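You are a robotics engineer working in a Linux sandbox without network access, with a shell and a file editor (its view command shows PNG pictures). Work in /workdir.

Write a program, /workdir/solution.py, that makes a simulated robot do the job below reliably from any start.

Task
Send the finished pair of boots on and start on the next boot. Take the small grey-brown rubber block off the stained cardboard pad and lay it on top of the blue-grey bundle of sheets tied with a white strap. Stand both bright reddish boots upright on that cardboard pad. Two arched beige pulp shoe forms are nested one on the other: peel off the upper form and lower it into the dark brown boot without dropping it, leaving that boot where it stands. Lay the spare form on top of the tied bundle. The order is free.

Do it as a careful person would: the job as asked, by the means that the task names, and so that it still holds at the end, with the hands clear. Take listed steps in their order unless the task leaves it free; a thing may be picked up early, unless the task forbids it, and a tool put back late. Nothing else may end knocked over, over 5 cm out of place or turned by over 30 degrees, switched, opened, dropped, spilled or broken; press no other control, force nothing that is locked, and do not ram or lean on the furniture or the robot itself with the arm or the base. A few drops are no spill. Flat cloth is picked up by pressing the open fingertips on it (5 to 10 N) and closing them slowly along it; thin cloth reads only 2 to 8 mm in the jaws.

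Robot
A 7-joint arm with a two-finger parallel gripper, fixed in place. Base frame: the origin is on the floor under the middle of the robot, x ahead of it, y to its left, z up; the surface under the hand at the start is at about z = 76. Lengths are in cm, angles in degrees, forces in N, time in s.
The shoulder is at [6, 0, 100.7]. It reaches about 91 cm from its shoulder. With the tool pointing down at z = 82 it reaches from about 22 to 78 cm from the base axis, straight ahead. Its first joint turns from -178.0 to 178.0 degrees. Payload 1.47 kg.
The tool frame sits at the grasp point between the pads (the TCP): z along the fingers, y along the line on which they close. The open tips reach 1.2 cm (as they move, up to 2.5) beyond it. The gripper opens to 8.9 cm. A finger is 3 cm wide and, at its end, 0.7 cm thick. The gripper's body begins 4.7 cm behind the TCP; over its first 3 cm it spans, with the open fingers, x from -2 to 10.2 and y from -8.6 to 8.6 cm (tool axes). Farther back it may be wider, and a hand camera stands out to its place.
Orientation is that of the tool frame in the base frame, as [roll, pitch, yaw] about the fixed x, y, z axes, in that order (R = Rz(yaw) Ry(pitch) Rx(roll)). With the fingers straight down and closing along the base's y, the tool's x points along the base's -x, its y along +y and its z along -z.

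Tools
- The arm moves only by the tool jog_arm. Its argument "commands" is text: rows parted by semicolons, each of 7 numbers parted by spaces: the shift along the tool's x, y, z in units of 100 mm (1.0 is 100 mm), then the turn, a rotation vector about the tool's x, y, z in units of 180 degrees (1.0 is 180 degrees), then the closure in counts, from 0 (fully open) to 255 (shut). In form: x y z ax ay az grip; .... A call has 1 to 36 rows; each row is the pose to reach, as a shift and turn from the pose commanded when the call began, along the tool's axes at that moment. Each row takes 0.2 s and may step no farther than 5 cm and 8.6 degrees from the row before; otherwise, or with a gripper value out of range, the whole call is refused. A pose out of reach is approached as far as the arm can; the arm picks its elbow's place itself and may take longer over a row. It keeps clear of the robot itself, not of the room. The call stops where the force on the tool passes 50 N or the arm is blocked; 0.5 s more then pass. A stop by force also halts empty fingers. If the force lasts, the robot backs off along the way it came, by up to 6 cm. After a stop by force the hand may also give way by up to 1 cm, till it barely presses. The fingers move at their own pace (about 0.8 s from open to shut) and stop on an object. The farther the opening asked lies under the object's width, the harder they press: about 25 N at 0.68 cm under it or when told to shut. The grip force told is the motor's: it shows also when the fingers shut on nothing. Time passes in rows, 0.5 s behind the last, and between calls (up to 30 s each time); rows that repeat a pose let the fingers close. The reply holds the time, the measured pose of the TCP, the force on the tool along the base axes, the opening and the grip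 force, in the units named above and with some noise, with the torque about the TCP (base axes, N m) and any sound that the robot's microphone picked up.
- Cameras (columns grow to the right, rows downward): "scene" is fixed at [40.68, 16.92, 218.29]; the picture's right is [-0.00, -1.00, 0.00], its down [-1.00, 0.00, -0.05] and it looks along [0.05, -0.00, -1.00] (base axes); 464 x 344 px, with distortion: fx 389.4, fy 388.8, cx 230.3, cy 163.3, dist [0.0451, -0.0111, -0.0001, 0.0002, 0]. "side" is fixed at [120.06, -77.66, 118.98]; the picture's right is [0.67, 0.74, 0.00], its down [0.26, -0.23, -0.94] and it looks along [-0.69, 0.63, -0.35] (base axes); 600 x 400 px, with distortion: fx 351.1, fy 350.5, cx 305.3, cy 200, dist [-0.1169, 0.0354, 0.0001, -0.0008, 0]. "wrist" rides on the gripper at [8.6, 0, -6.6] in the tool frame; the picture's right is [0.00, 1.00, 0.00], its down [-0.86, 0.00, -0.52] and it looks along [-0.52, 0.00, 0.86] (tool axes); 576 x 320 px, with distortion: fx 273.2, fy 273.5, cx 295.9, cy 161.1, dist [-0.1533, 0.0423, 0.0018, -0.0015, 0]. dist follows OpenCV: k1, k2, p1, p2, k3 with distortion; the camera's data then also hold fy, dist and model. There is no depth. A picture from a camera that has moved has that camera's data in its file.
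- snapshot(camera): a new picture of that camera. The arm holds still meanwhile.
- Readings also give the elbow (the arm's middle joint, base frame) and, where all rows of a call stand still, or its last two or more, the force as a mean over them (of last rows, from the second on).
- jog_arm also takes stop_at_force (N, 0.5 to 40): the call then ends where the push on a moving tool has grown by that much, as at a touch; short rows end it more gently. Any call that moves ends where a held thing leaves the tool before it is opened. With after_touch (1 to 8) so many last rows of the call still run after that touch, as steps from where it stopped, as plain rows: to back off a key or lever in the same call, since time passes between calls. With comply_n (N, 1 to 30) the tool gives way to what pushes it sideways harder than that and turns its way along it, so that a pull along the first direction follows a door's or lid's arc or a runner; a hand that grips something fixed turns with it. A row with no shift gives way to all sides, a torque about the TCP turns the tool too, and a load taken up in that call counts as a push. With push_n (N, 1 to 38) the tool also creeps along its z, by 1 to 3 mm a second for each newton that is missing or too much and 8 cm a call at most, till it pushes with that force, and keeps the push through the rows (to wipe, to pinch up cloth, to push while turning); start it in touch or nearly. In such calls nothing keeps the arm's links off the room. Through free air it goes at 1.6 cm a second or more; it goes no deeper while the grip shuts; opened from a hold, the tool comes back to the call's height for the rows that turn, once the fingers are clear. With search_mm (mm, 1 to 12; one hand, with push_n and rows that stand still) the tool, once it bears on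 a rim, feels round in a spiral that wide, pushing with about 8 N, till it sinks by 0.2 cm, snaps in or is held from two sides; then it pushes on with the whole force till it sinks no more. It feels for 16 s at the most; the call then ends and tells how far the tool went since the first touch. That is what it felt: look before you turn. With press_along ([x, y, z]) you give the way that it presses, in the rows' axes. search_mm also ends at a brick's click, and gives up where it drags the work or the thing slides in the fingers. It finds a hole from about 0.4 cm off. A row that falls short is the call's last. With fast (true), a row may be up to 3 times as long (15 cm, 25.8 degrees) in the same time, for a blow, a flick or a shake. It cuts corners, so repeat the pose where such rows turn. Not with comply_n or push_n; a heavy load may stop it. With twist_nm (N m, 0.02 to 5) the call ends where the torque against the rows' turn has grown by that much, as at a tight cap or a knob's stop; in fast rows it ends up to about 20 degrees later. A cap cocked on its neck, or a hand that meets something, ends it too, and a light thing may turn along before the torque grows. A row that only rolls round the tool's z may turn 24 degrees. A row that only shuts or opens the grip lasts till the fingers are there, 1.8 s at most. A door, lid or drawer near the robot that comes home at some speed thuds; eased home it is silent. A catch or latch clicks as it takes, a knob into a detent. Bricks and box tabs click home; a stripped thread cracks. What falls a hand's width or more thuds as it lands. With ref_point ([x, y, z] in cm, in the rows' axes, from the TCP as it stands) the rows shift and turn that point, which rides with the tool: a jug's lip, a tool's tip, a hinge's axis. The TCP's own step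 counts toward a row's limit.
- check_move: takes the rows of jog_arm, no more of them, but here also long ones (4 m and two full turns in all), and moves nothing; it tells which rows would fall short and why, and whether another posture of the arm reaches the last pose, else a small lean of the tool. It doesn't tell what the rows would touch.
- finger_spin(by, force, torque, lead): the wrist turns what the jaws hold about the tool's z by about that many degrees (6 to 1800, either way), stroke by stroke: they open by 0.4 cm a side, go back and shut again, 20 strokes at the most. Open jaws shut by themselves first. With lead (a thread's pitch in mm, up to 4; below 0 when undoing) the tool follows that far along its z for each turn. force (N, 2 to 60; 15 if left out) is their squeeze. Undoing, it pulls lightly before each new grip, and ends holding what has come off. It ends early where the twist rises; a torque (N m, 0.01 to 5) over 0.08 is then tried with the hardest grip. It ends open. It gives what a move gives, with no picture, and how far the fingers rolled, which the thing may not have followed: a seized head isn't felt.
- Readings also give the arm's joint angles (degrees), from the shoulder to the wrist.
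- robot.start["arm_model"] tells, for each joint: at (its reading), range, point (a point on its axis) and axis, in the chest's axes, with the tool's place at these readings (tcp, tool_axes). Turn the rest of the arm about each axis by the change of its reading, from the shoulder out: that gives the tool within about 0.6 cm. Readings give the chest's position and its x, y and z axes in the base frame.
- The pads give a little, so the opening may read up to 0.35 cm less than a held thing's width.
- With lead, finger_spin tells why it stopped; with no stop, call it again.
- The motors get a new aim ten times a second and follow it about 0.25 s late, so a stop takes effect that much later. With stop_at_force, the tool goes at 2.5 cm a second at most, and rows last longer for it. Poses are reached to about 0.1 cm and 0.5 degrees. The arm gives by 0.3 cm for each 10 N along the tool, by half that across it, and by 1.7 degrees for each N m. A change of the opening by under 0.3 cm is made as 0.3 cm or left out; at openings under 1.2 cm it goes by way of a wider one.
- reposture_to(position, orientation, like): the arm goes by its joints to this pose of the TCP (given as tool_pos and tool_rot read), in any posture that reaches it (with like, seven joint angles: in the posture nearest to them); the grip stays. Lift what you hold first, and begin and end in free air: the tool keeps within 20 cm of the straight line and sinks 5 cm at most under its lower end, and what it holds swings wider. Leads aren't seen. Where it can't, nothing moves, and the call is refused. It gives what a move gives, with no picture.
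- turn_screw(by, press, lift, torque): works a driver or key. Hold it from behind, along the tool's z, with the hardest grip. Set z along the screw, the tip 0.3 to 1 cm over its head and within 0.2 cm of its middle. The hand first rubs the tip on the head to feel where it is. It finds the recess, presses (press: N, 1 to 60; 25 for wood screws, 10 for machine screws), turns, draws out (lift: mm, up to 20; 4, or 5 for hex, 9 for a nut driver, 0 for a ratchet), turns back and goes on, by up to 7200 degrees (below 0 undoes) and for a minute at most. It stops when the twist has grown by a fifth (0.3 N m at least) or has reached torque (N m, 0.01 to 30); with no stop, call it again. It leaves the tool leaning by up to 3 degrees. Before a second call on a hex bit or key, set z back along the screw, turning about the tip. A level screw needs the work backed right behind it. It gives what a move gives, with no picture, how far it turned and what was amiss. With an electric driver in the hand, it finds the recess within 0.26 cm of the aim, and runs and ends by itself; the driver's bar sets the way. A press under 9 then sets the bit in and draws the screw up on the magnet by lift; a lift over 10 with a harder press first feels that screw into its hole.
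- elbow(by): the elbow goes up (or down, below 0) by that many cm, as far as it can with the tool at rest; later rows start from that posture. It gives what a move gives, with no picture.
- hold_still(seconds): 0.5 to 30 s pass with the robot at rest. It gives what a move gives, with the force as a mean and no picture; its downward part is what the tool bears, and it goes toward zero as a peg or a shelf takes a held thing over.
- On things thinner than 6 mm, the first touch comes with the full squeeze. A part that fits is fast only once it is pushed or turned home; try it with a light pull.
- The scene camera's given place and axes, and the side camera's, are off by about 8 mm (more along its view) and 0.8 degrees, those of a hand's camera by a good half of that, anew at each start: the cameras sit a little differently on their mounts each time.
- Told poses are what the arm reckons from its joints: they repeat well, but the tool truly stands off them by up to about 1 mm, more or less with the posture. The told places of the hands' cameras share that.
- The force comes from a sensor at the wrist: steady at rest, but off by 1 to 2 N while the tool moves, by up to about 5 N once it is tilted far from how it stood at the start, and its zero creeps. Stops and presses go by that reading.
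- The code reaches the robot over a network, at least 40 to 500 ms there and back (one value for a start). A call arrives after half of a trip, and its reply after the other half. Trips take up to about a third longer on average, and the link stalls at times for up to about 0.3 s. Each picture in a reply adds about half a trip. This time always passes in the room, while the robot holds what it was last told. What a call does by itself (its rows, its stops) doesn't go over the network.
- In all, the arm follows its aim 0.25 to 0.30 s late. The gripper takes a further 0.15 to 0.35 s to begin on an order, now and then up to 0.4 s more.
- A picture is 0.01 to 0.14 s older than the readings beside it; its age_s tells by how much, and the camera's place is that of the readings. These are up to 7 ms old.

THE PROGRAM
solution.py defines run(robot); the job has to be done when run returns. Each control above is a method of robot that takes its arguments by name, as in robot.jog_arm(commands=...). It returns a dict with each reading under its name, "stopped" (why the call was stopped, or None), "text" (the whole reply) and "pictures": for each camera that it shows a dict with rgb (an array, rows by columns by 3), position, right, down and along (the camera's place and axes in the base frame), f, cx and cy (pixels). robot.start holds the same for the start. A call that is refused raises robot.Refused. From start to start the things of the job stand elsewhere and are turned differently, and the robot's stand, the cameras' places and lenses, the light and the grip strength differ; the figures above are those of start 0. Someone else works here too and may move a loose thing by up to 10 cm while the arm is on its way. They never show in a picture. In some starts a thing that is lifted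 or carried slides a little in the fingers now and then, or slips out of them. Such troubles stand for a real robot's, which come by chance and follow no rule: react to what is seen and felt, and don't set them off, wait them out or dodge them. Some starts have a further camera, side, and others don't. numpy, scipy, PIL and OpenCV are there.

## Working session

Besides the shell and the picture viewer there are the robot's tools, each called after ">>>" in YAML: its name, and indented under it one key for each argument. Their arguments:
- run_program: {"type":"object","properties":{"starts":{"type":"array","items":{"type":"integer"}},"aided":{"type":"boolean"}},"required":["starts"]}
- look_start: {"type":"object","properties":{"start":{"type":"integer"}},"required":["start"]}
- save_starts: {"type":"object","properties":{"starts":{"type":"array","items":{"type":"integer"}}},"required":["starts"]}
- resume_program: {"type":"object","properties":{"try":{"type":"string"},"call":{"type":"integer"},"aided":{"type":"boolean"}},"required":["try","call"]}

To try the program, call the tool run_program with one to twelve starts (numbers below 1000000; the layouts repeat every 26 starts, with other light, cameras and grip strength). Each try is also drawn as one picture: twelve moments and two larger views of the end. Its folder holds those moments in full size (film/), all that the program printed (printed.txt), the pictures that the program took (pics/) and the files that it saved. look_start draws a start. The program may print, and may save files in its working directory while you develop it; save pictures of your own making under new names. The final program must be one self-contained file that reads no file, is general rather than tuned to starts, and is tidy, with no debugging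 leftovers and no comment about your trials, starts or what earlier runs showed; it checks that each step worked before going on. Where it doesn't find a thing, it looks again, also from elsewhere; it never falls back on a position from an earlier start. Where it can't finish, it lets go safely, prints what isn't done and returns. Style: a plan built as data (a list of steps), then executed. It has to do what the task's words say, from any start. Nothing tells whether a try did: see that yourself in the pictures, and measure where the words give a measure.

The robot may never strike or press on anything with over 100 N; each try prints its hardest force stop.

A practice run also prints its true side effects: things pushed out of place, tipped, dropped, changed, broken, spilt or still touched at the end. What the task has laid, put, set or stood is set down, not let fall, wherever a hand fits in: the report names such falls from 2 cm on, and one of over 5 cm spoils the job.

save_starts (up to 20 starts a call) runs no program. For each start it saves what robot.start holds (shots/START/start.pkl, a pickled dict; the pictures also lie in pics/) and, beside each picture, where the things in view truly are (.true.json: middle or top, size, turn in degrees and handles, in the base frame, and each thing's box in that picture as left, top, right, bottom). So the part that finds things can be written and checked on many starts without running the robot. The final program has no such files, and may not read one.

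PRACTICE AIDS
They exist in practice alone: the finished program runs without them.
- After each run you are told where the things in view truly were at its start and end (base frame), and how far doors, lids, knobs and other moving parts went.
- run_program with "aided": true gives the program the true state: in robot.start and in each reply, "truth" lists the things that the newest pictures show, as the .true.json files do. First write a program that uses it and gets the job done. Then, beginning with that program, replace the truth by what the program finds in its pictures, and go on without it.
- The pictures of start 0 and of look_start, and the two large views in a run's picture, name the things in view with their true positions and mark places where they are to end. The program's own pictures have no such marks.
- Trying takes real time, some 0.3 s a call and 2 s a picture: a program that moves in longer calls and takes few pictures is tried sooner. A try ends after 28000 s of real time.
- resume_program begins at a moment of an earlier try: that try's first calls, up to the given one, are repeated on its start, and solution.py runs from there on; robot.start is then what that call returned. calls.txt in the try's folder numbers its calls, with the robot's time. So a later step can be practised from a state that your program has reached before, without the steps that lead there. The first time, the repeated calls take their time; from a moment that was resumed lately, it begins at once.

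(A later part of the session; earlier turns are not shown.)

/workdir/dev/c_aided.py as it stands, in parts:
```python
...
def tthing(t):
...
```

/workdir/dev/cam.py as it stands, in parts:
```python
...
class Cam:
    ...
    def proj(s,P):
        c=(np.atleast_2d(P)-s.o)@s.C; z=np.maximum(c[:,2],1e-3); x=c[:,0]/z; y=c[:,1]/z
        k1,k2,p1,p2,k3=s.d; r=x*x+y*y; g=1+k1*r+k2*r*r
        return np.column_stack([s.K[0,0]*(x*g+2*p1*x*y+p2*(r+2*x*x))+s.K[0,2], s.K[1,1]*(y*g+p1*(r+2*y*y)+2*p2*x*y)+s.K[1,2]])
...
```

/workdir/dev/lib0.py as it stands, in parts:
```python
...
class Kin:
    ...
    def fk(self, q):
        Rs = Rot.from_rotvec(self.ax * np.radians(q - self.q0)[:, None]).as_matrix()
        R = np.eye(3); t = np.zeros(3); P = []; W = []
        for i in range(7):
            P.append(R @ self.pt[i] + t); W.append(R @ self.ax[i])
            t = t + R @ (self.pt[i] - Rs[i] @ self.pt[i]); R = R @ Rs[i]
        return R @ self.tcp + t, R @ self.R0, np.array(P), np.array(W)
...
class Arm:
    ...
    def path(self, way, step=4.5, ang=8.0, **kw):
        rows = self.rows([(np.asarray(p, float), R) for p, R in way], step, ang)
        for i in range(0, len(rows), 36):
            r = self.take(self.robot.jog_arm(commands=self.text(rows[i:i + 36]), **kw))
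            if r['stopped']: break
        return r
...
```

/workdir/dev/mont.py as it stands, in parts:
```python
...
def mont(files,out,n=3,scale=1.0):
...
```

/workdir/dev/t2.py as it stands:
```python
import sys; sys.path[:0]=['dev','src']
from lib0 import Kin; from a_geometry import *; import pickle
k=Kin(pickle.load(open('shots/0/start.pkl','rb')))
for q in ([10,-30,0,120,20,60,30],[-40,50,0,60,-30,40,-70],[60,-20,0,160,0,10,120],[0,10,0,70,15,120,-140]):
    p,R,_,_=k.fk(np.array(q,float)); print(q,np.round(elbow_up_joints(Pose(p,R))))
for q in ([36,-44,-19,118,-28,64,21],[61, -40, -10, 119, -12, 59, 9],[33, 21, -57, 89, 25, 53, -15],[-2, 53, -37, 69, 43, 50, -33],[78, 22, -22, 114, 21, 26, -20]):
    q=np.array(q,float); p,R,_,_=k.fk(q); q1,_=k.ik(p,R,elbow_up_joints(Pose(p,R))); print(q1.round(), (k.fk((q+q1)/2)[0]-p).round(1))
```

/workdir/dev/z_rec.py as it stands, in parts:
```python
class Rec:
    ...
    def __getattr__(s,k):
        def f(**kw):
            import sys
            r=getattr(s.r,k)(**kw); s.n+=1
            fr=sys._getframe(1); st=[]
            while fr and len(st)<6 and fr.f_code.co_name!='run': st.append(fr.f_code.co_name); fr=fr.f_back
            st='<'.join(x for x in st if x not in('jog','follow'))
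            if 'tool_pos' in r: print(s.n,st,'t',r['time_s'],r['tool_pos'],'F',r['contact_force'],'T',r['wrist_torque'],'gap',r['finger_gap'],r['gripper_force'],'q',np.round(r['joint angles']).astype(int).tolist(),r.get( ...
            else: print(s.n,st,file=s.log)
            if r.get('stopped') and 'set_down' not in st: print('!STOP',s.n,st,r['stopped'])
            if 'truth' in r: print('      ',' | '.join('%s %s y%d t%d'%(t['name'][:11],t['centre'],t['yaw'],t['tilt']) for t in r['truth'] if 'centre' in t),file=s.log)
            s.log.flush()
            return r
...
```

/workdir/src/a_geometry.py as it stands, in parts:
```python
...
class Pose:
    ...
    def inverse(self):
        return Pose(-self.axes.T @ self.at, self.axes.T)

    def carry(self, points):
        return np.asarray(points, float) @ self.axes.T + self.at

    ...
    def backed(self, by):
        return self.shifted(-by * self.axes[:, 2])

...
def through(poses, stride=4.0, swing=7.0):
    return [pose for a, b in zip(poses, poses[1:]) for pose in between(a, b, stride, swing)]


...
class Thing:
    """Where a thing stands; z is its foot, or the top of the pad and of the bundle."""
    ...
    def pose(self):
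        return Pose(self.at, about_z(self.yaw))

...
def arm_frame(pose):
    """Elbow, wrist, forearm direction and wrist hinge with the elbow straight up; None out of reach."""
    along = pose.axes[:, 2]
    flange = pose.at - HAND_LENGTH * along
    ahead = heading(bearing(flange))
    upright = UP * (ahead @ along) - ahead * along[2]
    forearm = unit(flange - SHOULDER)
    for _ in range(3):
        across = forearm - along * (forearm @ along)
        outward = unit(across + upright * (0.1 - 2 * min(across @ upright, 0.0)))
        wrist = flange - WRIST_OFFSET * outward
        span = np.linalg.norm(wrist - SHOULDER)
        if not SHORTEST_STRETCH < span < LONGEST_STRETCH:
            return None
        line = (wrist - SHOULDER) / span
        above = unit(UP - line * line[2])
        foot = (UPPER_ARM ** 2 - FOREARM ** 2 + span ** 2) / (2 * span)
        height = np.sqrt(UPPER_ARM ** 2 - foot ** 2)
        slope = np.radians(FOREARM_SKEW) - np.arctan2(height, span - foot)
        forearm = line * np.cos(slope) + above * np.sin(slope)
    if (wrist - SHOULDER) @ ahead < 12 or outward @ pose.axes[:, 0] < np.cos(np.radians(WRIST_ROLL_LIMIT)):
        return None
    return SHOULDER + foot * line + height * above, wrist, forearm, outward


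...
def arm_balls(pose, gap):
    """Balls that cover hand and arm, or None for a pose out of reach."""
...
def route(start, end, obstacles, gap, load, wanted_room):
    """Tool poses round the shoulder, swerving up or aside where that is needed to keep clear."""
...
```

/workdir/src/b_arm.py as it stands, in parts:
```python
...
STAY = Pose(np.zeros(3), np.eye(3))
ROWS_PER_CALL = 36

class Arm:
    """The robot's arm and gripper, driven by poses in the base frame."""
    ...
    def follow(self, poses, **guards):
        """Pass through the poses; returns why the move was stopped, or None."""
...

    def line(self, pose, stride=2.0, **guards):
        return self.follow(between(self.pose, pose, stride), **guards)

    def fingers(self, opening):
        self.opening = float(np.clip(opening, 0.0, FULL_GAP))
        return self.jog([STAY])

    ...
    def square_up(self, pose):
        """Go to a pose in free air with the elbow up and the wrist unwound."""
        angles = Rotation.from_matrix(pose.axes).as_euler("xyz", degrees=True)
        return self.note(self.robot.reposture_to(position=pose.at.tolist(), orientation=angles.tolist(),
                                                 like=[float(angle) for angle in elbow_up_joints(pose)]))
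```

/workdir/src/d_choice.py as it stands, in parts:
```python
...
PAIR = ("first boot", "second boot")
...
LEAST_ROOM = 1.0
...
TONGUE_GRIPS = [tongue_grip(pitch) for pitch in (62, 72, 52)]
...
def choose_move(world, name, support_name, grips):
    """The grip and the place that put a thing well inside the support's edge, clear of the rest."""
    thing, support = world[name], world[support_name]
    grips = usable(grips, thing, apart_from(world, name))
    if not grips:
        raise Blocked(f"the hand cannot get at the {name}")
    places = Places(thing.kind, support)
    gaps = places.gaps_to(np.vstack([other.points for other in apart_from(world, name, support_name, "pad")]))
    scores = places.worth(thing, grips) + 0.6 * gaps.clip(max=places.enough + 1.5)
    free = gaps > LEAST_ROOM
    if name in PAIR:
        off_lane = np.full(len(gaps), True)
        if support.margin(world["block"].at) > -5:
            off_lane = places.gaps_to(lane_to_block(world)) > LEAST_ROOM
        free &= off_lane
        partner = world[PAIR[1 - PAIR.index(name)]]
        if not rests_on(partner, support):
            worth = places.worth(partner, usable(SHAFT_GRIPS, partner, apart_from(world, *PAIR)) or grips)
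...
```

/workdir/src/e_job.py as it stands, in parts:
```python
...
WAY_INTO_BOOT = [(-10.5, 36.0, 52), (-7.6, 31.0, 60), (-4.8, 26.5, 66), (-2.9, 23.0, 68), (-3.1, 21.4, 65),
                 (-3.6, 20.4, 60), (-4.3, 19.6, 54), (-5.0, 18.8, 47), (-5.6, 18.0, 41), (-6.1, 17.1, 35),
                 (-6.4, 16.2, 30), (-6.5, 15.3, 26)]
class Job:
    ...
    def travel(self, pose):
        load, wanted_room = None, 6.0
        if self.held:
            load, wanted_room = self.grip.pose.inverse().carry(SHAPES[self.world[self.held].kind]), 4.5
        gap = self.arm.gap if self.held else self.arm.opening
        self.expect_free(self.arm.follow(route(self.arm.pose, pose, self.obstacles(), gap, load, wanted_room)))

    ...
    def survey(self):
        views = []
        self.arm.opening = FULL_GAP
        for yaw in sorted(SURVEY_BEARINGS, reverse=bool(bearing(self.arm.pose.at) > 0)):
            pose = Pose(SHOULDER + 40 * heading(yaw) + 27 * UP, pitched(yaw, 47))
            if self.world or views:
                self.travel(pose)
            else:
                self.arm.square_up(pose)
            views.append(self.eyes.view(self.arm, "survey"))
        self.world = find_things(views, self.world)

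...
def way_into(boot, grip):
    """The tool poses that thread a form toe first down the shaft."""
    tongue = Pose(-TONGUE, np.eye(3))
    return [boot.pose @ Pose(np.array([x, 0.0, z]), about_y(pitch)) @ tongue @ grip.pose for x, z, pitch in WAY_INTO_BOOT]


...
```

```bash
cd /workdir && sed -i 's/slope = np.radians(FOREARM_SKEW) - np.arctan2/slope = -np.radians(FOREARM_SKEW) - np.arctan2/' src/a_geometry.py && python3 dev/t2.py && python3 - <<'E'
import sys; sys.path[:0]=['dev','src']
from lib0 import Kin; from a_geometry import *; import pickle
from cam import Cam; from mont import mont
from PIL import Image
s=pickle.load(open('shots/0/start.pkl','rb')); k=Kin(s); cam=Cam(s['pictures']['scene'])
import glob
fs=sorted(glob.glob('runs/021_start0/film/*')); print(fs)
ims=[]
for tag,q in (('_5s',[0,-40,0,119,0,58,0]),('_25s',[-46,24,7,81,-4,47,3]),('_32s',[9,-24,1,118,0,87,0]),('_18s',[10,-7,0,104,0,55,0])):
    f=[f for f in fs if tag in f]
    if not f: continue
    im=np.array(Image.open(f[0]).convert('RGB')); p,R,_,_=k.fk(np.array(q,float))
    im=cv2.resize(im,None,fx=2,fy=2)
    for b in arm_balls(Pose(p,R),8.88):
        uv=cam.proj(b[:3])[0]*2; cv2.circle(im,tuple(int(v) for v in uv),int(2*cam.K[0,0]*b[3]/((b[:3]-cam.o)@cam.C[:,2])),(255,0,255))
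    ims.append(im)
mont(ims,'dev/m.png',2,.8)
E
```

```text
[10, -30, 0, 120, 20, 60, 30] [  9. -30.   0. 120.  19.  60.  32.]
[-40, 50, 0, 60, -30, 40, -70] [-40.  50.   0.  61. -28.  40. -73.]
[60, -20, 0, 160, 0, 10, 120] [ 60. -20.   0. 160.  -0.  10. 120.]
[0, 10, 0, 70, 15, 120, -140] [   0.   10.    0.   70.   15.  120. -140.]
[ -1. -40.   0. 119.  -0.  58.   0.] [-0.9  0.2  0.5]
[ 43. -39.  -0. 119.   1.  58.  -1.] [-0.1 -0.1  0.1]
[-14.  13.   0.  90.   1.  50.  -1.] [-0.  -0.6 -2.6]
[-25.  47.   0.  71.   6.  42. -16.] [-1.  -0.4 -2.1]
[ 56.  20.   0. 115.   4.  24.  -8.] [-0.  -0.1 -0.4]
['runs/021_start0/film/00_0s.png', 'runs/021_start0/film/01_5s.png', 'runs/021_start0/film/02_5s.png', 'runs/021_start0/film/03_11s.png', 'runs/021_start0/film/04_11s.png', 'runs/021_start0/film/05_16s.png', 'runs/021_start0/film/06_16s.png', 'runs/021_start0/film/07_22s.png', 'runs/021_start0/film/08_22s.png', 'runs/021_start0/film/09_29s.png', 'runs/021_start0/film/10_29s.png', 'runs/021_start0/film/11_32s.png']
```

View /workdir/dev/m.png

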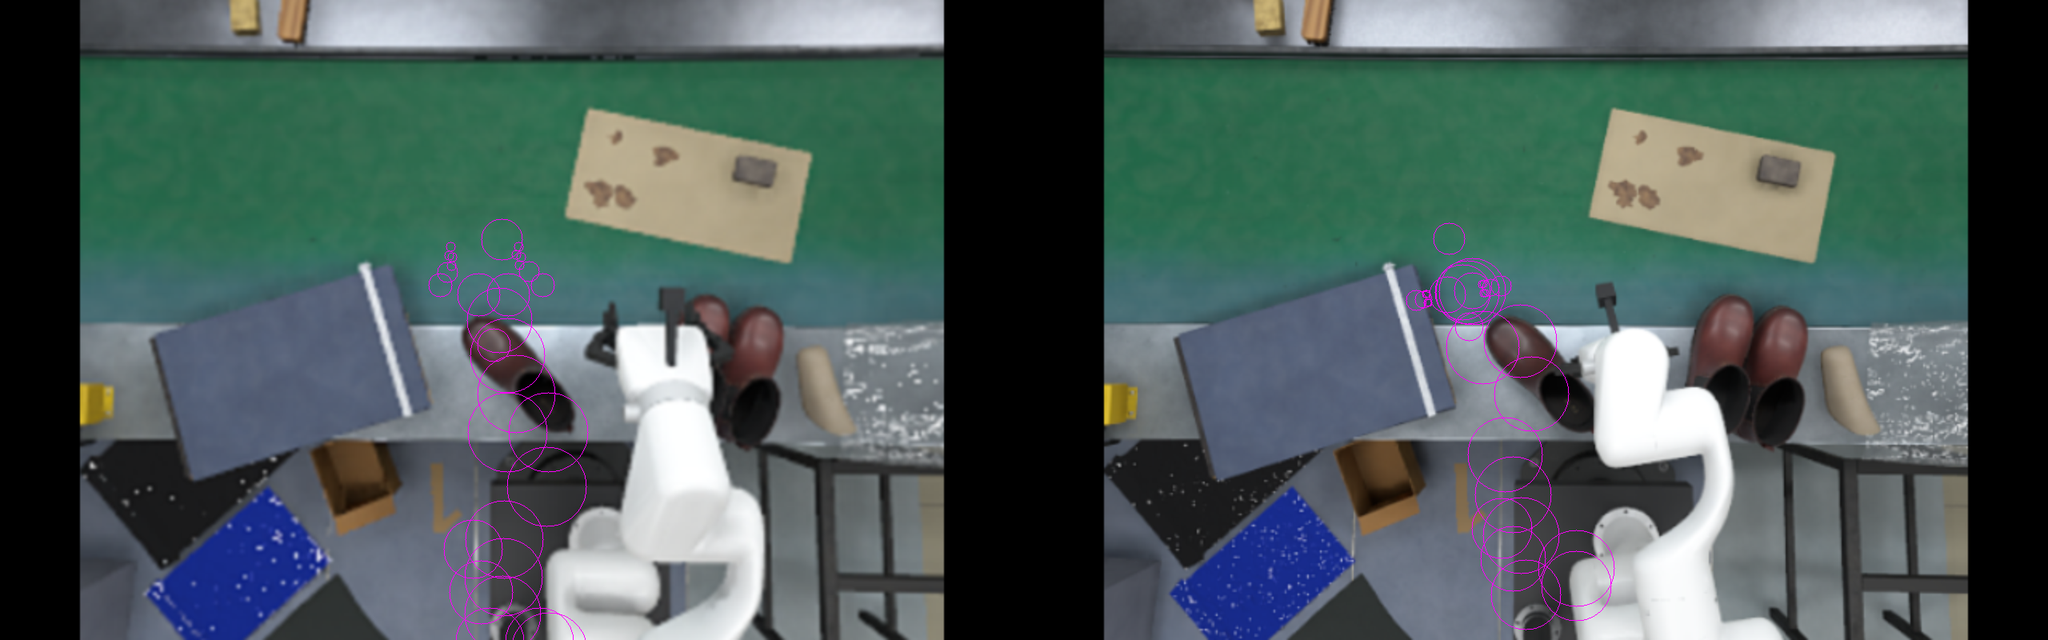

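```bash
cd /workdir && python3 - <<'E'
s=open('src/b_arm.py').read()
s=s.replace('''    def line(self''','''    def cruise(self, poses):
        """Follow poses through free air, bringing the elbow back up whenever it drifts aside."""
        for first in range(0, len(poses), ROWS_PER_LEG):
            leg = poses[first:first + ROWS_PER_LEG]
            stopped = self.follow(leg)
            if not stopped and abs(self.joints[2]) > 12 and arm_frame(leg[-1]):
                stopped = self.square_up(leg[-1])
            if stopped:
                return stopped
        return None

    def line(self''').replace("ROWS_PER_CALL = 36","ROWS_PER_CALL, ROWS_PER_LEG = 36, 12")
open('src/b_arm.py','w').write(s)
s=open('src/e_job.py').read()
s=s.replace("self.arm.follow(route(","self.arm.cruise(route(").replace("if self.world or views:","if self.world and not views:")
open('src/e_job.py','w').write(s)
s=open('src/d_choice.py').read()
s=s.replace("free = gaps > LEAST_ROOM","free = gaps > (LEAST_ROOM if name in PAIR else 4.0)")
open('src/d_choice.py','w').write(s)
E
sed -i "s/if 'centre' in t),file/if 'tilt' in t),file/" dev/z_rec.py; python3 dev/t.py | cut -c1-130; cat src/a_geometry.py src/b_arm.py dev/c_aided.py src/d_choice.py src/e_job.py dev/z_rec.py > solution.py
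```

```text
 0 | blo m7.4 p75 h11 c3.0 | fir m1.8 p90 h3 c3.1 | sec m1.0 p90 h3 c3.4 | spa m6.0 p75 h11 c3.0  gap 3.2 1.9s
 1 | blo m7.3 p75 h11 c3.0 | fir m1.5 p90 h3 c3.1 | sec m1.3 p90 h6 c3.3 | spa m6.2 p75 h11 c3.0  gap 3.1 1.8s
 2 | blo m7.6 p75 h11 c3.0 | fir m1.3 p90 h9 c2.4 | sec m1.5 p90 h3 c3.3 | spa m4.4 p75 h13 c2.9  gap 3.1 1.9s
 3 | blo m7.3 p90 h11 c3.0 | fir m1.5 p80 h6 c3.5 | sec m1.3 p90 h3 c3.3 | spa m3.0 p75 h21 c3.0  gap 3.1 2.3s
 4 | blo m7.6 p80 h11 c3.0 | fir m1.8 p90 h6 c3.3 | sec m0.9 p90 h3 c3.6 | spa m6.2 p75 h14 c3.0  gap 3.5 2.0s
 5 | blo m8.1 p55 h11 c3.0 | fir m1.8 p72 h3 c2.9 | sec m0.9 p64 h3 c4.0 | spa m6.0 p90 h11 c3.0  gap 3.9 2.0s
 6 | blo m7.3 p40 h15 c3.0 | fir m1.0 p56 h3 c1.6 | sec m1.8 p72 NOROUTE | spa m6.2 p90 h21 c3.0  gap 3.2 5.4s
 7 | blo m8.1 p75 h11 c3.0 | fir m1.0 p64 h3 c1.9 | sec m0.9 p64 h9 c3.3 | spa m6.0 p90 h14 c3.0  gap 3.1 1.9s
 8 | blo m7.3 p75 h11 c3.0 | fir m0.9 p90 h3 c2.1 | sec m1.8 p90 h3 c3.4 | spa m6.2 p75 h14 c3.0  gap 3.2 2.0s
 9 | blo m7.8 p75 h11 c3.0 | fir m0.1 p64 h3 c1.8 | sec m1.8 p56 h3 c4.6 | spa m6.0 p90 h11 c3.0  gap 4.5 1.6s
10 | blo m7.4 p40 h14 c2.6 | fir m0.9 p90 h9 c2.6 | sec m1.0 p80 h3 c3.3 | spa m6.0 p75 h14 c3.0  gap 3.1 2.1s
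11 | blo m7.6 p55 h11 c3.0 | fir m1.5 p80 h9 c3.2 | sec m1.3 p80 h3 c3.3 | spa m6.0 p90 h14 c3.0  gap 3.1 1.6s
12 | blo m7.4 p85 h11 c3.0 | fir m1.3 p80 h3 c2.4 | sec m1.5 p72 h3 c3.3 | spa m6.2 p90 h11 c3.0  gap 3.1 2.0s
13 | blo m7.6 p35 h11 c3.0 | fir m1.0 p56 h3 c3.0 | sec m1.5 p72 h12 c3.4 | spa m7.0 p75 h14 c3.0  gap 3.2 4.0s
14 | blo m7.4 p60 h11 c3.0 | fir m-2.0 p90 h6 c2.4 | sec m0.1 p72 h3 c3.1 | spa m6.2 p90 h11 c3.0  gap 3.0 1.7s
15 | blo m7.4 p65 h11 c3.0 | fir m1.3 p80 h3 c3.6 | sec m1.5 p80 h3 c3.3 | spa m6.0 p90 h14 c3.0  gap 3.1 1.8s
16 | blo m7.6 p65 h11 c3.0 | fir m1.5 p80 h3 c3.1 | sec m1.3 p64 h3 c3.3 | spa m6.2 p75 h14 c3.0  gap 3.1 1.8s
17 | blo m7.4 p90 h11 c3.0 | fir m1.0 p90 h3 c3.9 | sec m1.8 p90 h6 c3.4 | spa m7.0 p75 h11 c3.0  gap 3.2 1.8s
18 | blo m7.6 p85 h11 c3.0 | fir m1.5 p72 h3 c2.8 | sec m1.3 p64 h3 c3.3 | spa m6.2 p90 h14 c3.0  gap 3.1 1.8s
19 | blo m7.4 p55 h11 c3.0 | fir m1.5 p80 h3 c2.7 | sec m1.3 p72 h3 c3.3 | spa m7.0 p90 h14 c3.0  gap 3.1 1.9s
20 | blo m7.4 p60 h11 c3.0 | fir m0.9 p80 h6 c2.9 | sec m1.8 p80 h9 c3.0 | spa m6.2 p90 h11 c3.0  gap 3.1 2.4s
21 | blo m7.3 p70 h11 c3.0 | fir m-1.4 p80 h3 c2.8 | sec m0.1 p64 h3 c3.2 | spa m3.0 p75 h11 c3.0  gap 3.6 1.6s
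22 | blo m7.3 p90 h11 c3.0 | fir m1.8 p80 h6 c3.0 | sec m0.9 p90 h3 c3.6 | spa m6.2 p75 h16 c3.0  gap 3.5 1.9s
23 | blo m7.3 p50 h11 c3.0 | fir m0.8 p90 h6 c2.3 | sec m1.5 p90 h9 c2.8 | spa m3.0 p75 h14 c3.0  gap 2.6 2.1s
24 | blo m7.6 p75 h11 c3.0 | fir m0.1 p56 h3 c1.8 | sec m1.8 p56 h3 c3.2 | spa m6.0 p75 h13 c3.0  gap 3.0 1.6s
25 | blo m7.3 p80 h11 c3.0 | fir m0.1 p72 h3 c3.3 | sec m1.3 p64 h3 c3.0 | spa m6.0 p90 h14 c3.0  gap 2.9 2.1s
```

>>> run_program:
  starts: [0,6]
  aided: true

```text
start 0: the program crashed; ended at 183 s after 93 calls; force stops 0; side effects: form next is still touched; picture: runs/022_start0/film.png
truly, at the start (base frame, cm): crepe rubber block middle [77.9, -29.9, 77.0], turned 78.0 degrees; tied sheet bundle top [38.3, 59.0, 81.5], turned 107.0 degrees; reddish right boot middle [38.4, -26.3, 85.8], turned -23.0 degrees; stained cardboard pad middle [75.5, -17.1, 75.7], turned 78.0 degrees; reddish left boot middle [40.5, -16.9, 85.9], turned -16.0 degrees; pulp shoe form middle [35.7, -41.1, 81.3], turned 10.0 degrees; dark right boot middle [38.4, 16.5, 85.8], turned 43.0 degrees; pulp shoe form middle [35.7, -41.1, 80.9], turned 10.0 degrees
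truly, at the end (base frame, cm): crepe rubber block middle [38.8, 50.9, 82.6], turned 152.0 degrees; tied sheet bundle top [38.3, 59.0, 81.5], turned 107.0 degrees; reddish right boot middle [77.6, -7.7, 85.7], turned 38.0 degrees; stained cardboard pad middle [75.5, -17.1, 75.7], turned 78.0 degrees; reddish left boot middle [73.7, -26.2, 85.7], turned 38.0 degrees; pulp shoe form middle [37.0, 15.0, 87.5], turned 43.0 degrees; dark right boot middle [38.4, 16.5, 85.8], turned 43.0 degrees; pulp shoe form middle [35.7, -41.1, 80.9], turned 10.0 degrees
!STOP 93 put_into stopped in row 19: the force on the tool changed by as much as was asked; the commanded pose now lies on the row's line, as far along as the tool got
Setback in 'lower the upper form into the dark boot': the arm was stopped: stopped in row 19: the force on the tool changed by as much as was asked; the commanded pose now lies on the row's line, as far along as the tool got.
Traceback (most recent call last):
  File "solution.py", line 824, in run
    step.act(job, step)
    ~~~~~~~~^^^^^^^^^^^
  File "solution.py", line 783, in put_into
    job.expect_free(arm.follow(through(way, 0.5, 2.5), stop_at_force=4))
    ~~~~~~~~~~~~~~~^^^^^^^^^^^^^^^^^^^^^^^^^^^^^^^^^^^^^^^^^^^^^^^^^^^^^
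  File "solution.py", line 665, in expect_free
    raise Setback(f"the arm was stopped: {stopped}")
<run_path>.Setback: the arm was stopped: stopped in row 19: the force on the tool changed by as much as was asked; the commanded pose now lies on the row's line, as far along as the tool got

During handling of the above exception, another exception occurred:

Traceback (most recent call last):
  File "solution.py", line 854, in run
    try: _run(Rec(robot))
         ~~~~^^^^^^^^^^^^
  File "solution.py", line 830, in run
    job.recover()
    ~~~~~~~~~~~^^
  File "solution.py", line 743, in recover
    self.set_down(self.world[self.held])
    ~~~~~~~~~~~~~^^^^^^^^^^^^^^^^^^^^^^^
  File "solution.py", line 727, in set_down
    self.travel(pose.raised(HOVER))
    ~~~~~~~~~~~^^^^^^^^^^^^^^^^^^^^
  File "solution.py", line 657, in travel
    self.expect_free(self.arm.cruise(route(self.arm.pose, pose, self.obstacles(), gap, load, wanted_room)))
                                     ~~~~~^^^^^^^^^^^^^^^^^^^^^^^^^^^^^^^^^^^^^^^^^^^^^^^^^^^^^^^^^^^^^^^
  File "solution.py", line 334, in route
    raise Setback("there is no clear way for the arm")
<run_path>.Setback: there is no clear way for the arm

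start 6: the program ran to its end; ended at 510 s after 260 calls; force stops 0; side effects: none; picture: runs/022_start6/film.png
truly, at the start (base frame, cm): crepe rubber block middle [77.3, 49.9, 77.0], turned 143.0 degrees; tied sheet bundle top [2.0, 57.3, 81.5], turned -38.0 degrees; reddish right boot middle [49.3, 12.0, 85.8], turned 22.0 degrees; stained cardboard pad middle [64.8, 53.2, 75.7], turned 143.0 degrees; reddish left boot middle [44.1, 20.2, 85.9], turned 29.0 degrees; pulp shoe form middle [57.8, -0.2, 81.3], turned 55.0 degrees; dark right boot middle [26.4, 35.5, 85.8], turned -132.0 degrees; pulp shoe form middle [57.8, -0.3, 80.9], turned 55.0 degrees
truly, at the end (base frame, cm): crepe rubber block middle [9.5, 54.1, 82.6], turned 171.0 degrees; tied sheet bundle top [2.0, 57.3, 81.5], turned -38.0 degrees; reddish right boot middle [49.7, 12.1, 85.8], turned 22.0 degrees; stained cardboard pad middle [64.8, 53.2, 75.7], turned 143.0 degrees; reddish left boot middle [72.4, 46.4, 85.7], turned 2.0 degrees; pulp shoe form middle [57.8, -0.2, 81.3], turned 55.0 degrees; dark right boot middle [26.4, 35.5, 85.8], turned -132.0 degrees; pulp shoe form middle [57.8, -0.3, 80.9], turned 55.0 degrees
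Setback in 'stand the other reddish boot on the pad': there is no clear way for the arm.
Setback in 'stand the other reddish boot on the pad': there is no clear way for the arm.
Setback in 'stand the other reddish boot on the pad': there is no clear way for the arm.
Setback in 'stand the other reddish boot on the pad': there is no clear way for the arm.
Setback in 'stand the other reddish boot on the pad': there is no clear way for the arm.
Setback in 'stand the other reddish boot on the pad': there is no clear way for the arm.
```

```bash
cd /workdir && tail -36 runs/022_start0/log.txt | cut -c1-260; python3 - <<'E'
import sys; sys.path[:0]=['dev']
import pickle; from mont import mont
S=pickle.load(open('runs/022_start0/myshots.pkl','rb')); print([s['tag'] for s in S])
mont([s['pic']['rgb'] for s in S],'dev/m.png',4,.85)
E
```

```text
76 view<refresh<pick<put_into
       crepe rubbe [38.8, 50.9, 82.6] y152 t0 | reddish rig [77.6, -7.7, 85.7] y38 t0 | stained car [75.5, -17.1, 75.7] y78 t0 | reddish lef [73.7, -26.2, 85.7] y38 t0 | pulp shoe f [35.7, -41.1, 81.3] y10 t3 | dark right  [38.4, 16.5, 85.8] y43 t0 | pulp shoe
77 fingers<pick<put_into t 148.2 [23.82, -43.25, 93.11] F [0.3, -0.1, -0.2] T [0.01, 0.07, -0.01] gap 7.24 0.0 q [-65, 2, -15, 124, 34, 59, -108]  
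       crepe rubbe [38.8, 50.9, 82.6] y152 t0 | reddish rig [77.6, -7.7, 85.7] y38 t0 | stained car [75.5, -17.1, 75.7] y78 t0 | reddish lef [73.7, -26.2, 85.7] y38 t0 | pulp shoe f [35.7, -41.1, 81.3] y10 t3 | dark right  [38.4, 16.5, 85.8] y43 t0 | pulp shoe
78 line<pick<put_into t 149.3 [25.35, -42.89, 90.34] F [0.3, -0.2, -0.2] T [0.01, 0.05, 0.0] gap 7.24 0.0 q [-63, 4, -14, 126, 36, 54, -110]  
       crepe rubbe [38.8, 50.9, 82.6] y152 t0 | reddish rig [77.6, -7.7, 85.7] y38 t0 | stained car [75.5, -17.1, 75.7] y78 t0 | reddish lef [73.7, -26.2, 85.7] y38 t0 | pulp shoe f [35.7, -41.1, 81.3] y10 t3 | dark right  [38.4, 16.5, 85.8] y43 t0 | pulp shoe
79 line<pick<put_into t 152.4 [28.11, -42.44, 85.12] F [0.3, -0.2, -0.1] T [0.01, 0.06, 0.02] gap 7.24 0.1 q [-61, 11, -11, 127, 43, 47, -114]  
       crepe rubbe [38.8, 50.9, 82.6] y152 t0 | reddish rig [77.6, -7.7, 85.7] y38 t0 | stained car [75.5, -17.1, 75.7] y78 t0 | reddish lef [73.7, -26.2, 85.7] y38 t0 | pulp shoe f [35.7, -41.1, 81.3] y10 t3 | dark right  [38.4, 16.5, 85.8] y43 t0 | pulp shoe
80 fingers<close_gently<pick<put_into t 153.9 [28.08, -42.45, 85.13] F [0.2, -0.3, 0.0] T [0.02, 0.05, 0.02] gap 5.64 0.0 q [-61, 11, -11, 127, 43, 47, -114]  
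       crepe rubbe [38.8, 50.9, 82.6] y152 t0 | reddish rig [77.6, -7.7, 85.7] y38 t0 | stained car [75.5, -17.1, 75.7] y78 t0 | reddish lef [73.7, -26.2, 85.7] y38 t0 | pulp shoe f [35.7, -41.1, 81.3] y10 t3 | dark right  [38.4, 16.5, 85.8] y43 t0 | pulp shoe
81 fingers<close_gently<pick<put_into t 155.4 [28.09, -42.44, 85.13] F [0.2, -0.2, 0.0] T [0.01, 0.05, 0.02] gap 5.24 0.1 q [-61, 11, -11, 127, 43, 47, -114]  
       crepe rubbe [38.8, 50.9, 82.6] y152 t0 | reddish rig [77.6, -7.7, 85.7] y38 t0 | stained car [75.5, -17.1, 75.7] y78 t0 | reddish lef [73.7, -26.2, 85.7] y38 t0 | pulp shoe f [35.7, -41.1, 81.3] y10 t3 | dark right  [38.4, 16.5, 85.8] y43 t0 | pulp shoe
82 fingers<close_gently<pick<put_into t 156.8 [28.08, -42.45, 85.13] F [0.2, -0.2, 0.1] T [0.01, 0.06, 0.01] gap 5.24 8.7 q [-61, 11, -11, 127, 43, 47, -114]  
       crepe rubbe [38.8, 50.9, 82.6] y152 t0 | reddish rig [77.6, -7.7, 85.7] y38 t0 | stained car [75.5, -17.1, 75.7] y78 t0 | reddish lef [73.7, -26.2, 85.7] y38 t0 | pulp shoe f [35.8, -41.1, 81.3] y10 t3 | dark right  [38.4, 16.5, 85.8] y43 t0 | pulp shoe
83 line<pick<put_into t 158.7 [28.05, -42.41, 88.14] F [-0.1, -0.1, -0.1] T [0.0, 0.03, -0.01] gap 5.24 8.4 q [-61, 7, -12, 127, 40, 50, -110]  
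       crepe rubbe [38.8, 50.9, 82.6] y152 t0 | reddish rig [77.6, -7.7, 85.7] y38 t0 | stained car [75.5, -17.1, 75.7] y78 t0 | reddish lef [73.7, -26.2, 85.7] y38 t0 | pulp shoe f [35.7, -41.1, 84.3] y10 t3 | dark right  [38.4, 16.5, 85.8] y43 t0 | pulp shoe
84 line<put_into t 161.0 [28.04, -42.43, 96.13] F [0.1, -0.1, -0.3] T [0.02, 0.04, -0.01] gap 5.24 8.3 q [-61, 0, -13, 122, 33, 59, -101]  
       crepe rubbe [38.8, 50.9, 82.6] y152 t0 | reddish rig [77.6, -7.7, 85.7] y38 t0 | stained car [75.5, -17.1, 75.7] y78 t0 | reddish lef [73.7, -26.2, 85.7] y38 t0 | pulp shoe f [35.7, -41.2, 92.3] y10 t3 | dark right  [38.4, 16.5, 85.8] y43 t0 | pulp shoe
85 view<refresh<put_into
       crepe rubbe [38.8, 50.9, 82.6] y152 t0 | reddish rig [77.6, -7.7, 85.7] y38 t0 | stained car [75.5, -17.1, 75.7] y78 t0 | reddish lef [73.7, -26.2, 85.7] y38 t0 | pulp shoe f [35.7, -41.2, 92.3] y10 t3 | dark right  [38.4, 16.5, 85.8] y43 t0 | pulp shoe
86 cruise<travel<put_into t 164.5 [40.31, -5.8, 107.27] F [0.3, -0.3, -0.7] T [0.04, 0.04, -0.01] gap 5.24 8.2 q [-40, -25, 26, 120, 7, 86, -48]  
       crepe rubbe [38.8, 50.9, 82.6] y152 t0 | reddish rig [77.6, -7.7, 85.7] y38 t0 | stained car [75.5, -17.1, 75.7] y78 t0 | reddish lef [73.7, -26.2, 85.7] y38 t0 | pulp shoe f [44.1, -3.6, 99.7] y31 t30 | dark right  [38.4, 16.5, 85.8] y43 t0 | pulp shoe
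87 square_up<cruise<travel<put_into t 166.1 [40.42, -5.85, 107.35] F [0.2, -0.1, -0.5] T [0.0, 0.02, 0.0] gap 5.24 8.1 q [-7, -22, 0, 120, -3, 85, -38]  
       crepe rubbe [38.8, 50.9, 82.6] y152 t0 | reddish rig [77.6, -7.7, 85.7] y38 t0 | stained car [75.5, -17.1, 75.7] y78 t0 | reddish lef [73.7, -26.2, 85.7] y38 t0 | pulp shoe f [44.2, -3.6, 99.8] y31 t30 | dark right  [38.4, 16.5, 85.8] y43 t0 | pulp shoe
88 cruise<travel<put_into t 168.2 [31.43, 9.82, 113.95] F [0.3, -0.4, -0.4] T [0.05, 0.02, -0.01] gap 5.24 8.5 q [3, -20, 19, 106, -3, 115, -24]  
       crepe rubbe [38.8, 50.9, 82.6] y152 t0 | reddish rig [77.6, -7.7, 85.7] y38 t0 | stained car [75.5, -17.1, 75.7] y78 t0 | reddish lef [73.7, -26.2, 85.7] y38 t0 | pulp shoe f [32.7, 11.0, 105.4] y43 t49 | dark right  [38.4, 16.5, 85.8] y43 t0 | pulp sho
89 square_up<cruise<travel<put_into t 169.6 [31.44, 9.77, 113.93] F [0.2, -0.2, -0.3] T [0.03, 0.0, 0.0] gap 5.24 8.3 q [28, -18, -1, 106, -7, 116, -17]  
       crepe rubbe [38.8, 50.9, 82.6] y152 t0 | reddish rig [77.6, -7.7, 85.7] y38 t0 | stained car [75.5, -17.1, 75.7] y78 t0 | reddish lef [73.7, -26.2, 85.7] y38 t0 | pulp shoe f [32.7, 10.9, 105.4] y43 t49 | dark right  [38.4, 16.5, 85.8] y43 t0 | pulp sho
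90 view<refresh<put_into
       crepe rubbe [38.8, 50.9, 82.6] y152 t0 | reddish rig [77.6, -7.7, 85.7] y38 t0 | stained car [75.5, -17.1, 75.7] y78 t0 | reddish lef [73.7, -26.2, 85.7] y38 t0 | pulp shoe f [32.7, 11.0, 105.4] y43 t49 | dark right  [38.4, 16.5, 85.8] y43 t0 | pulp sho
91 line<put_into t 170.8 [31.46, 9.88, 113.91] F [0.3, -0.3, -0.1] T [0.05, 0.01, 0.0] gap 5.24 8.1 q [28, -18, 0, 106, -7, 116, -17]  
       crepe rubbe [38.8, 50.9, 82.6] y152 t0 | reddish rig [77.6, -7.7, 85.7] y38 t0 | stained car [75.5, -17.1, 75.7] y78 t0 | reddish lef [73.7, -26.2, 85.7] y38 t0 | pulp shoe f [32.7, 11.1, 105.4] y43 t49 | dark right  [38.4, 16.5, 85.8] y43 t0 | pulp sho
92 put_into t 178.5 [37.22, 15.31, 100.26] F [0.4, -0.2, -0.4] T [0.01, 0.02, -0.02] gap 5.24 8.2 q [29, 8, 2, 103, -8, 108, -11]  
       crepe rubbe [38.8, 50.9, 82.6] y152 t0 | reddish rig [77.6, -7.7, 85.7] y38 t0 | stained car [75.5, -17.1, 75.7] y78 t0 | reddish lef [73.7, -26.2, 85.7] y38 t0 | pulp shoe f [36.7, 14.8, 91.5] y43 t65 | dark right  [38.4, 16.5, 85.8] y43 t0 | pulp shoe
93 put_into t 183.0 [34.46, 12.58, 95.58] F [-0.2, -0.2, -0.8] T [-0.03, 0.02, -0.01] gap 5.21 8.1 q [27, -23, -1, 140, -3, 72, -16] stopped in row 19: the force on the tool changed by as much as was asked; the commanded pose now lies on the row's line, as far
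       crepe rubbe [38.8, 50.9, 82.6] y152 t0 | reddish rig [77.6, -7.7, 85.7] y38 t0 | stained car [75.5, -17.1, 75.7] y78 t0 | reddish lef [73.7, -26.2, 85.7] y38 t0 | pulp shoe f [37.0, 15.0, 87.5] y43 t37 | dark right  [38.4, 16.5, 85.8] y43 t0 | pulp shoe
['survey', 'survey', 'survey', 'survey', 'survey', 'block', 'block', 'pad', 'first boot', 'first boot', 'pad', 'second boot', 'second boot', 'dark boot', 'upper form', 'upper form', 'spare form', 'dark boot']
```

View /workdir/dev/m.png

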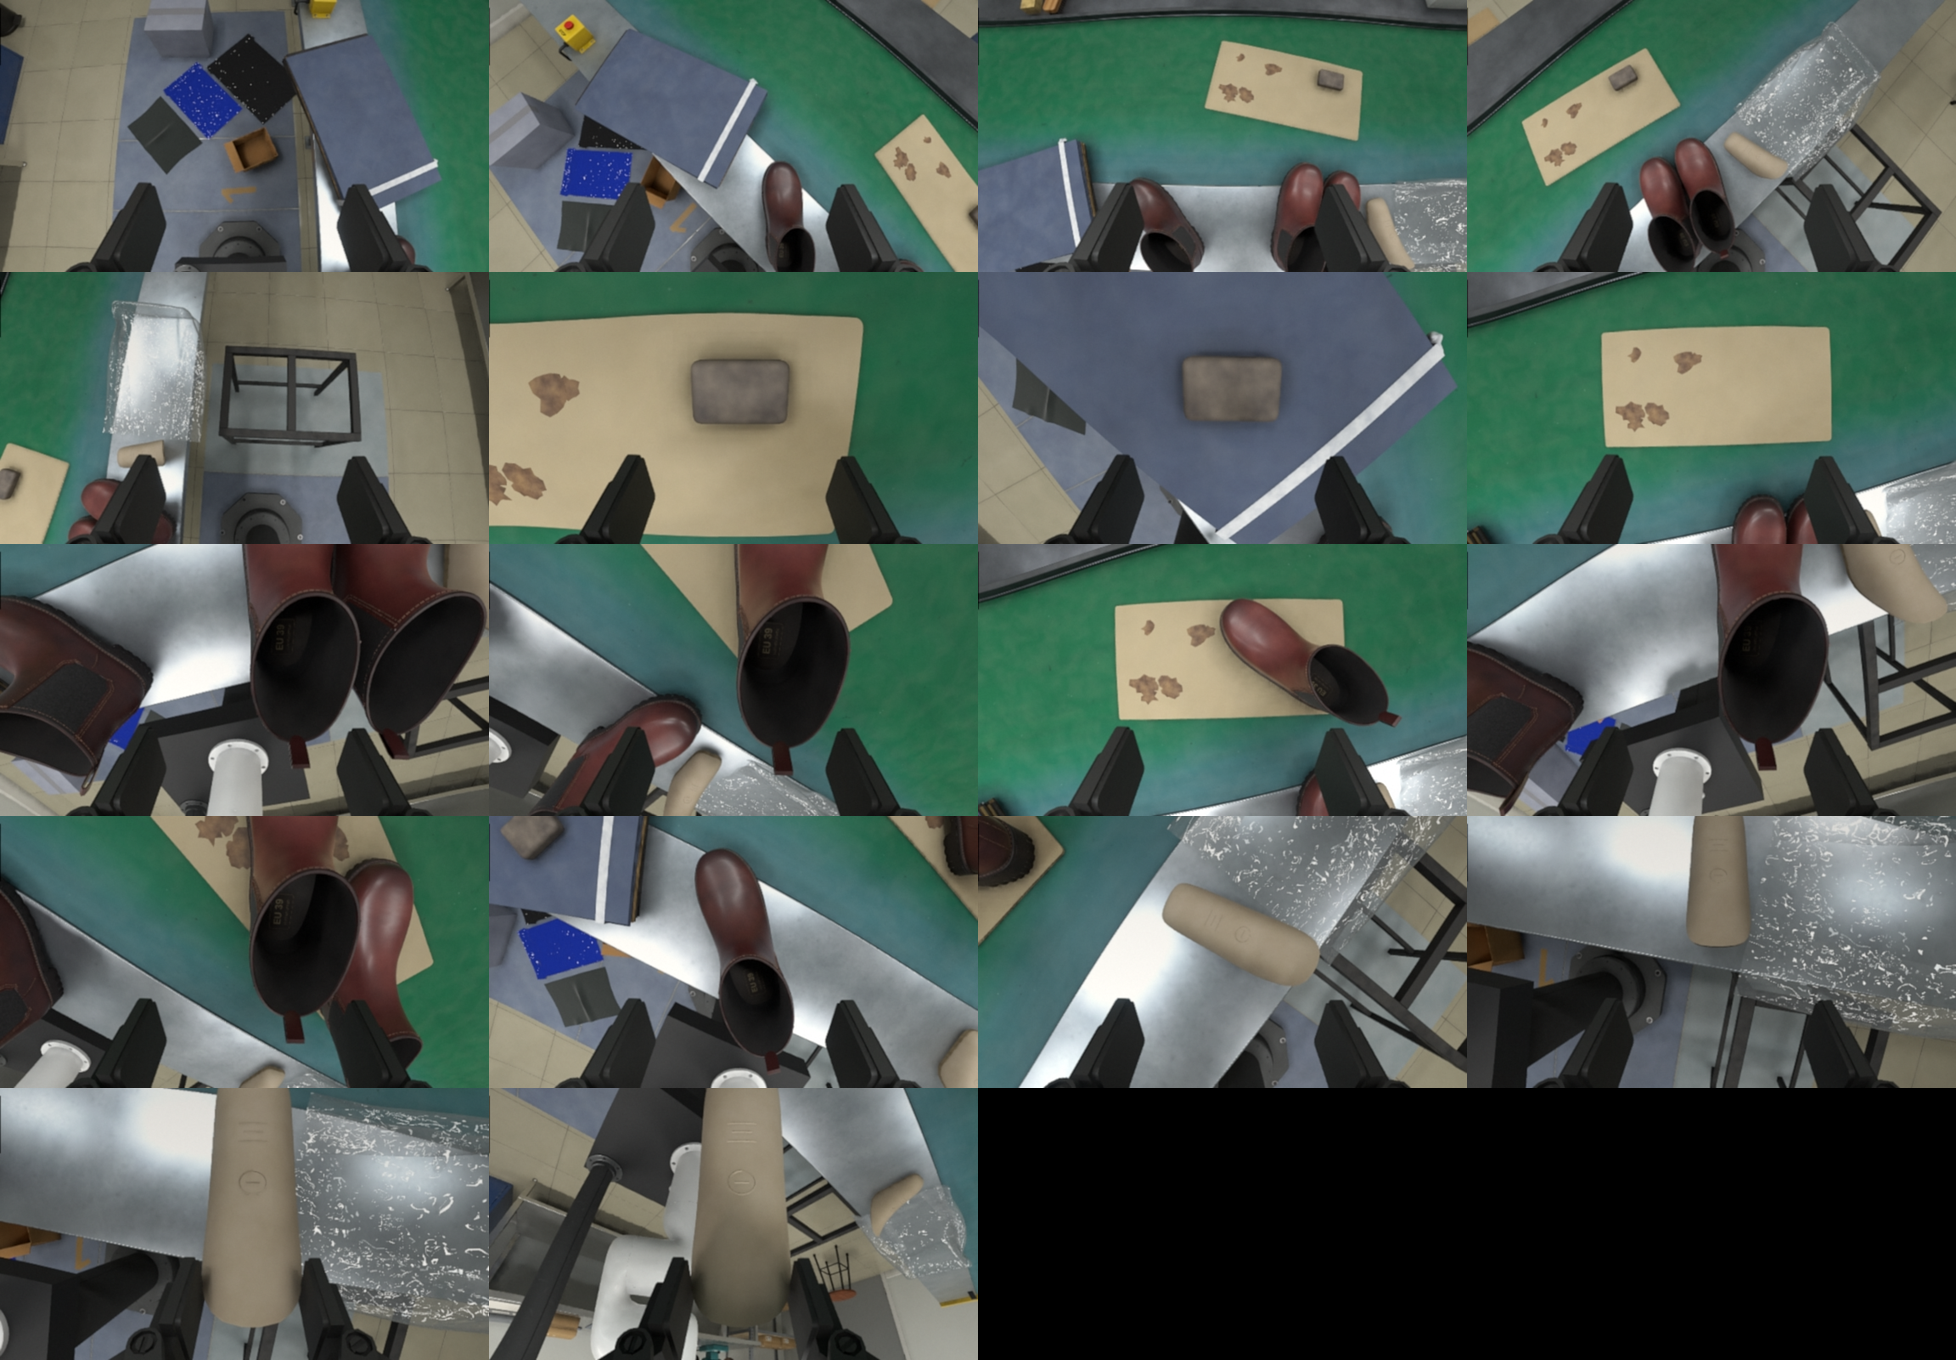

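```bash
cd /workdir && cat > dev/e14.py <<'E'
def run(robot):
    a=Arm(robot); last=[robot.start]; on=a.note
    def note(r): last[0]=r; return on(r)
    a.note=note; a.opening=4.96
    def tr(n): return [t for t in last[0]['truth'] if n in t['name']]
    r=robot.snapshot(camera='side'); last[0]={**last[0],**r}
    boot=tthing(tr('dark')[0])
    def st(tag):
        b=tr('dark')[0]; f=max(tr('pulp'),key=lambda t:t['centre'][2]); I=boot.pose.inverse()
        print(tag,'tip',I.carry(a.pose.backed(-2.1).at).round(1),'F',(I.axes@a.force).round(1),'form',I.carry(f['centre']).round(1),f['yaw']-b['yaw'],f['tilt'],'boot',I.carry(b['centre']).round(1)[:2],b['yaw'],b['tilt'],'STOP' if last[0]['stopped'] else '')
    g=TONGUE_GRIPS[0]
    WAY_INTO_BOOT[5:]=[(-3.7, 20.4, 60), (-4.6, 19.6, 53), (-5.7, 18.9, 45), (-6.8, 18.2, 37), (-6.8, 17.1, 33),(-6.8, 16.2, 29), (-6.8, 15.3, 25)]
    for dx,dy,dyaw in ((0,0,0),(0,.25,0),(0,-.25,0),(0,.5,0),(0,-.5,0),(.8,0,0),(-.8,0,0),(0,0,6),(0,0,0)):
        b=Thing('boot',*boot.pose.carry([dx,dy+6.84*np.radians(dyaw),0]),boot.yaw+dyaw)
        way=way_into(b,g); a.line(way[0]); print('---',dx,dy,dyaw)
        k=0
        for k1 in (3,5,8,11):
            s=a.follow(through(way[k:k1+1],.5,2.5),stop_at_force=5); k=k1
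            if s or k in (5,11): st(k)
            if s: break
        a.follow(through([a.pose]+way[:k-1][::-1],1.5,5))
    a.follow(through(way,1,3)); st('in')
    a.fingers(a.gap+.32); st('open'); print(a.gap)
    a.line(a.pose.backed(8),1); st('out')
E
cat src/a_geometry.py src/b_arm.py dev/c_aided.py src/d_choice.py src/e_job.py dev/e14.py > solution.py; sed -n 88,93p runs/022_start0/calls.txt | cut -c1-100
```

```text
88 168.2 s jog_arm
89 169.6 s reposture_to
90 169.8 s snapshot
91 170.8 s jog_arm
92 178.5 s jog_arm
93 183.0 s jog_arm
```

>>> resume_program:
  try: "022_start0"
  call: 91
  aided: true

```text
start 0: the program ran to its end; ended at 288 s after 38 calls; force stops 1, the hardest at 54 N; side effects: none; picture: runs/023_start0/film.png
truly, at the start (base frame, cm): crepe rubber block middle [77.9, -29.9, 77.0], turned 78.0 degrees; tied sheet bundle top [38.3, 59.0, 81.5], turned 107.0 degrees; reddish right boot middle [38.4, -26.3, 85.8], turned -23.0 degrees; stained cardboard pad middle [75.5, -17.1, 75.7], turned 78.0 degrees; reddish left boot middle [40.5, -16.9, 85.9], turned -16.0 degrees; pulp shoe form middle [35.7, -41.1, 81.3], turned 10.0 degrees; dark right boot middle [38.4, 16.5, 85.8], turned 43.0 degrees; pulp shoe form middle [35.7, -41.1, 80.9], turned 10.0 degrees
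truly, at the end (base frame, cm): crepe rubber block middle [38.8, 50.9, 82.6], turned 152.0 degrees; tied sheet bundle top [38.3, 59.0, 81.5], turned 107.0 degrees; reddish right boot middle [77.6, -7.7, 85.7], turned 38.0 degrees; stained cardboard pad middle [75.5, -17.1, 75.7], turned 78.0 degrees; reddish left boot middle [73.7, -26.2, 85.7], turned 38.0 degrees; pulp shoe form middle [33.5, 12.3, 88.1], turned -71.0 degrees; dark right boot middle [35.6, 15.4, 85.8], turned 48.0 degrees; pulp shoe form middle [35.7, -41.1, 80.9], turned 10.0 degrees
--- 0 0 0
5 tip [-3.7 -0.  20.4] F [-0.2 -0.2  0.1] form [-2.1  0.1 13.5] 1.0 57 boot [0.  0.1] 43.0 0 
8 tip [-6.1 -0.  18.7] F [-0.4 -1.3 -0.4] form [-2.2 -0.  12.7] 0.0 37 boot [0.  0.1] 43.0 0 STOP
--- 0 0.25 0
5 tip [-2.9  0.3 22.9] F [-0.9  0.4 -1.6] form [-3.7  0.2 15.8] -3.0 76 boot [-0.3  0.1] 42.0 0 STOP
--- 0 -0.25 0
3 tip [-3.1 -0.2 23.8] F [1.2 1.  0.9] form [-4.5 -0.  16.7] 9.0 81 boot [-0.4  0.1] 43.0 0 STOP
--- 0 0.5 0
3 tip [-7.7  0.4 31.1] F [ 0.2 -0.6 -0.3] form [-7.2  0.7 23.9] 4.0 64 boot [-0.4  0.1] 43.0 0 STOP
--- 0 -0.5 0
3 tip [-3.9 -0.4 25. ] F [1.  0.2 0.9] form [-4.9  0.  17.8] 12.0 77 boot [-0.4  0.1] 43.0 0 STOP
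--- 0.8 0 0
5 tip [-2.8  0.1 20.6] F [ 2.7 -0.2  2.9] form [-3.   0.1 13.2] 4.0 70 boot [-0.4  0.1] 43.0 0 
8 tip [-3.8 -0.  19.5] F [-0.5 -0.8 -0.3] form [-5.2  0.1 12.2] 8.0 80 boot [-2.4  0.1] 43.0 0 STOP
--- -0.8 0 0
3 tip [-9.3 -0.  32.7] F [-0.1  0.1  0. ] form [-10.    0.2  25.4] 9.0 75 boot [-1.3  0.1] 43.0 0 STOP
--- 0 0 6
3 tip [-6.4 -0.  29.2] F [ 0.1 -0.5  0. ] form [-7.9  0.2 22.6] 31.0 79 boot [-1.3  0.1] 43.0 0 STOP
--- 0 0 0
5 tip [-3.3  0.  21.3] F [-1.1  0.5 -1.1] form [-6.   0.3 14.7] 77.0 89 boot [-2.4  0.9] 51.0 1 STOP
in tip [-6.3 -0.1 17.3] F [-0.3 -0.6 -0.6] form [-6.5  0.3 12.2] -118.0 92 boot [-2.7  1.2] 49.0 0 STOP
open tip [-6.3 -0.2 17.3] F [-0.3 -1.2  1.3] form [-6.5  0.5 12.1] -119.0 92 boot [-2.8  1.2] 48.0 0 
5.43
out tip [-6.6 -0.4 25.3] F [-0.4  0.3 -0.3] form [-6.4  0.4 12.1] -119.0 92 boot [-2.8  1.2] 48.0 0
```

```bash
cd /workdir && python3 - <<'E'
s=open('dev/e14.py').read()
s=s[:s.index("    for dx,dy,dyaw in")]
open('dev/e14h.py','w').write(s)
open('dev/e14.py','w').write(s+'''    way=way_into(boot,g); a.line(way[0]); a.follow(through(way[:3],1,4))
    for i,p in enumerate(through(way[2:],.8,4.1)):
        a.line(p,.4); st(i)
    a.fingers(a.gap+.32); st('open'); print(a.gap)
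    a.line(a.pose.backed(8),1); st('out')
    robot.snapshot(camera='wrist')
''')
E
cat src/a_geometry.py src/b_arm.py dev/c_aided.py src/d_choice.py src/e_job.py dev/e14.py > solution.py
```

```text
(no output)
```

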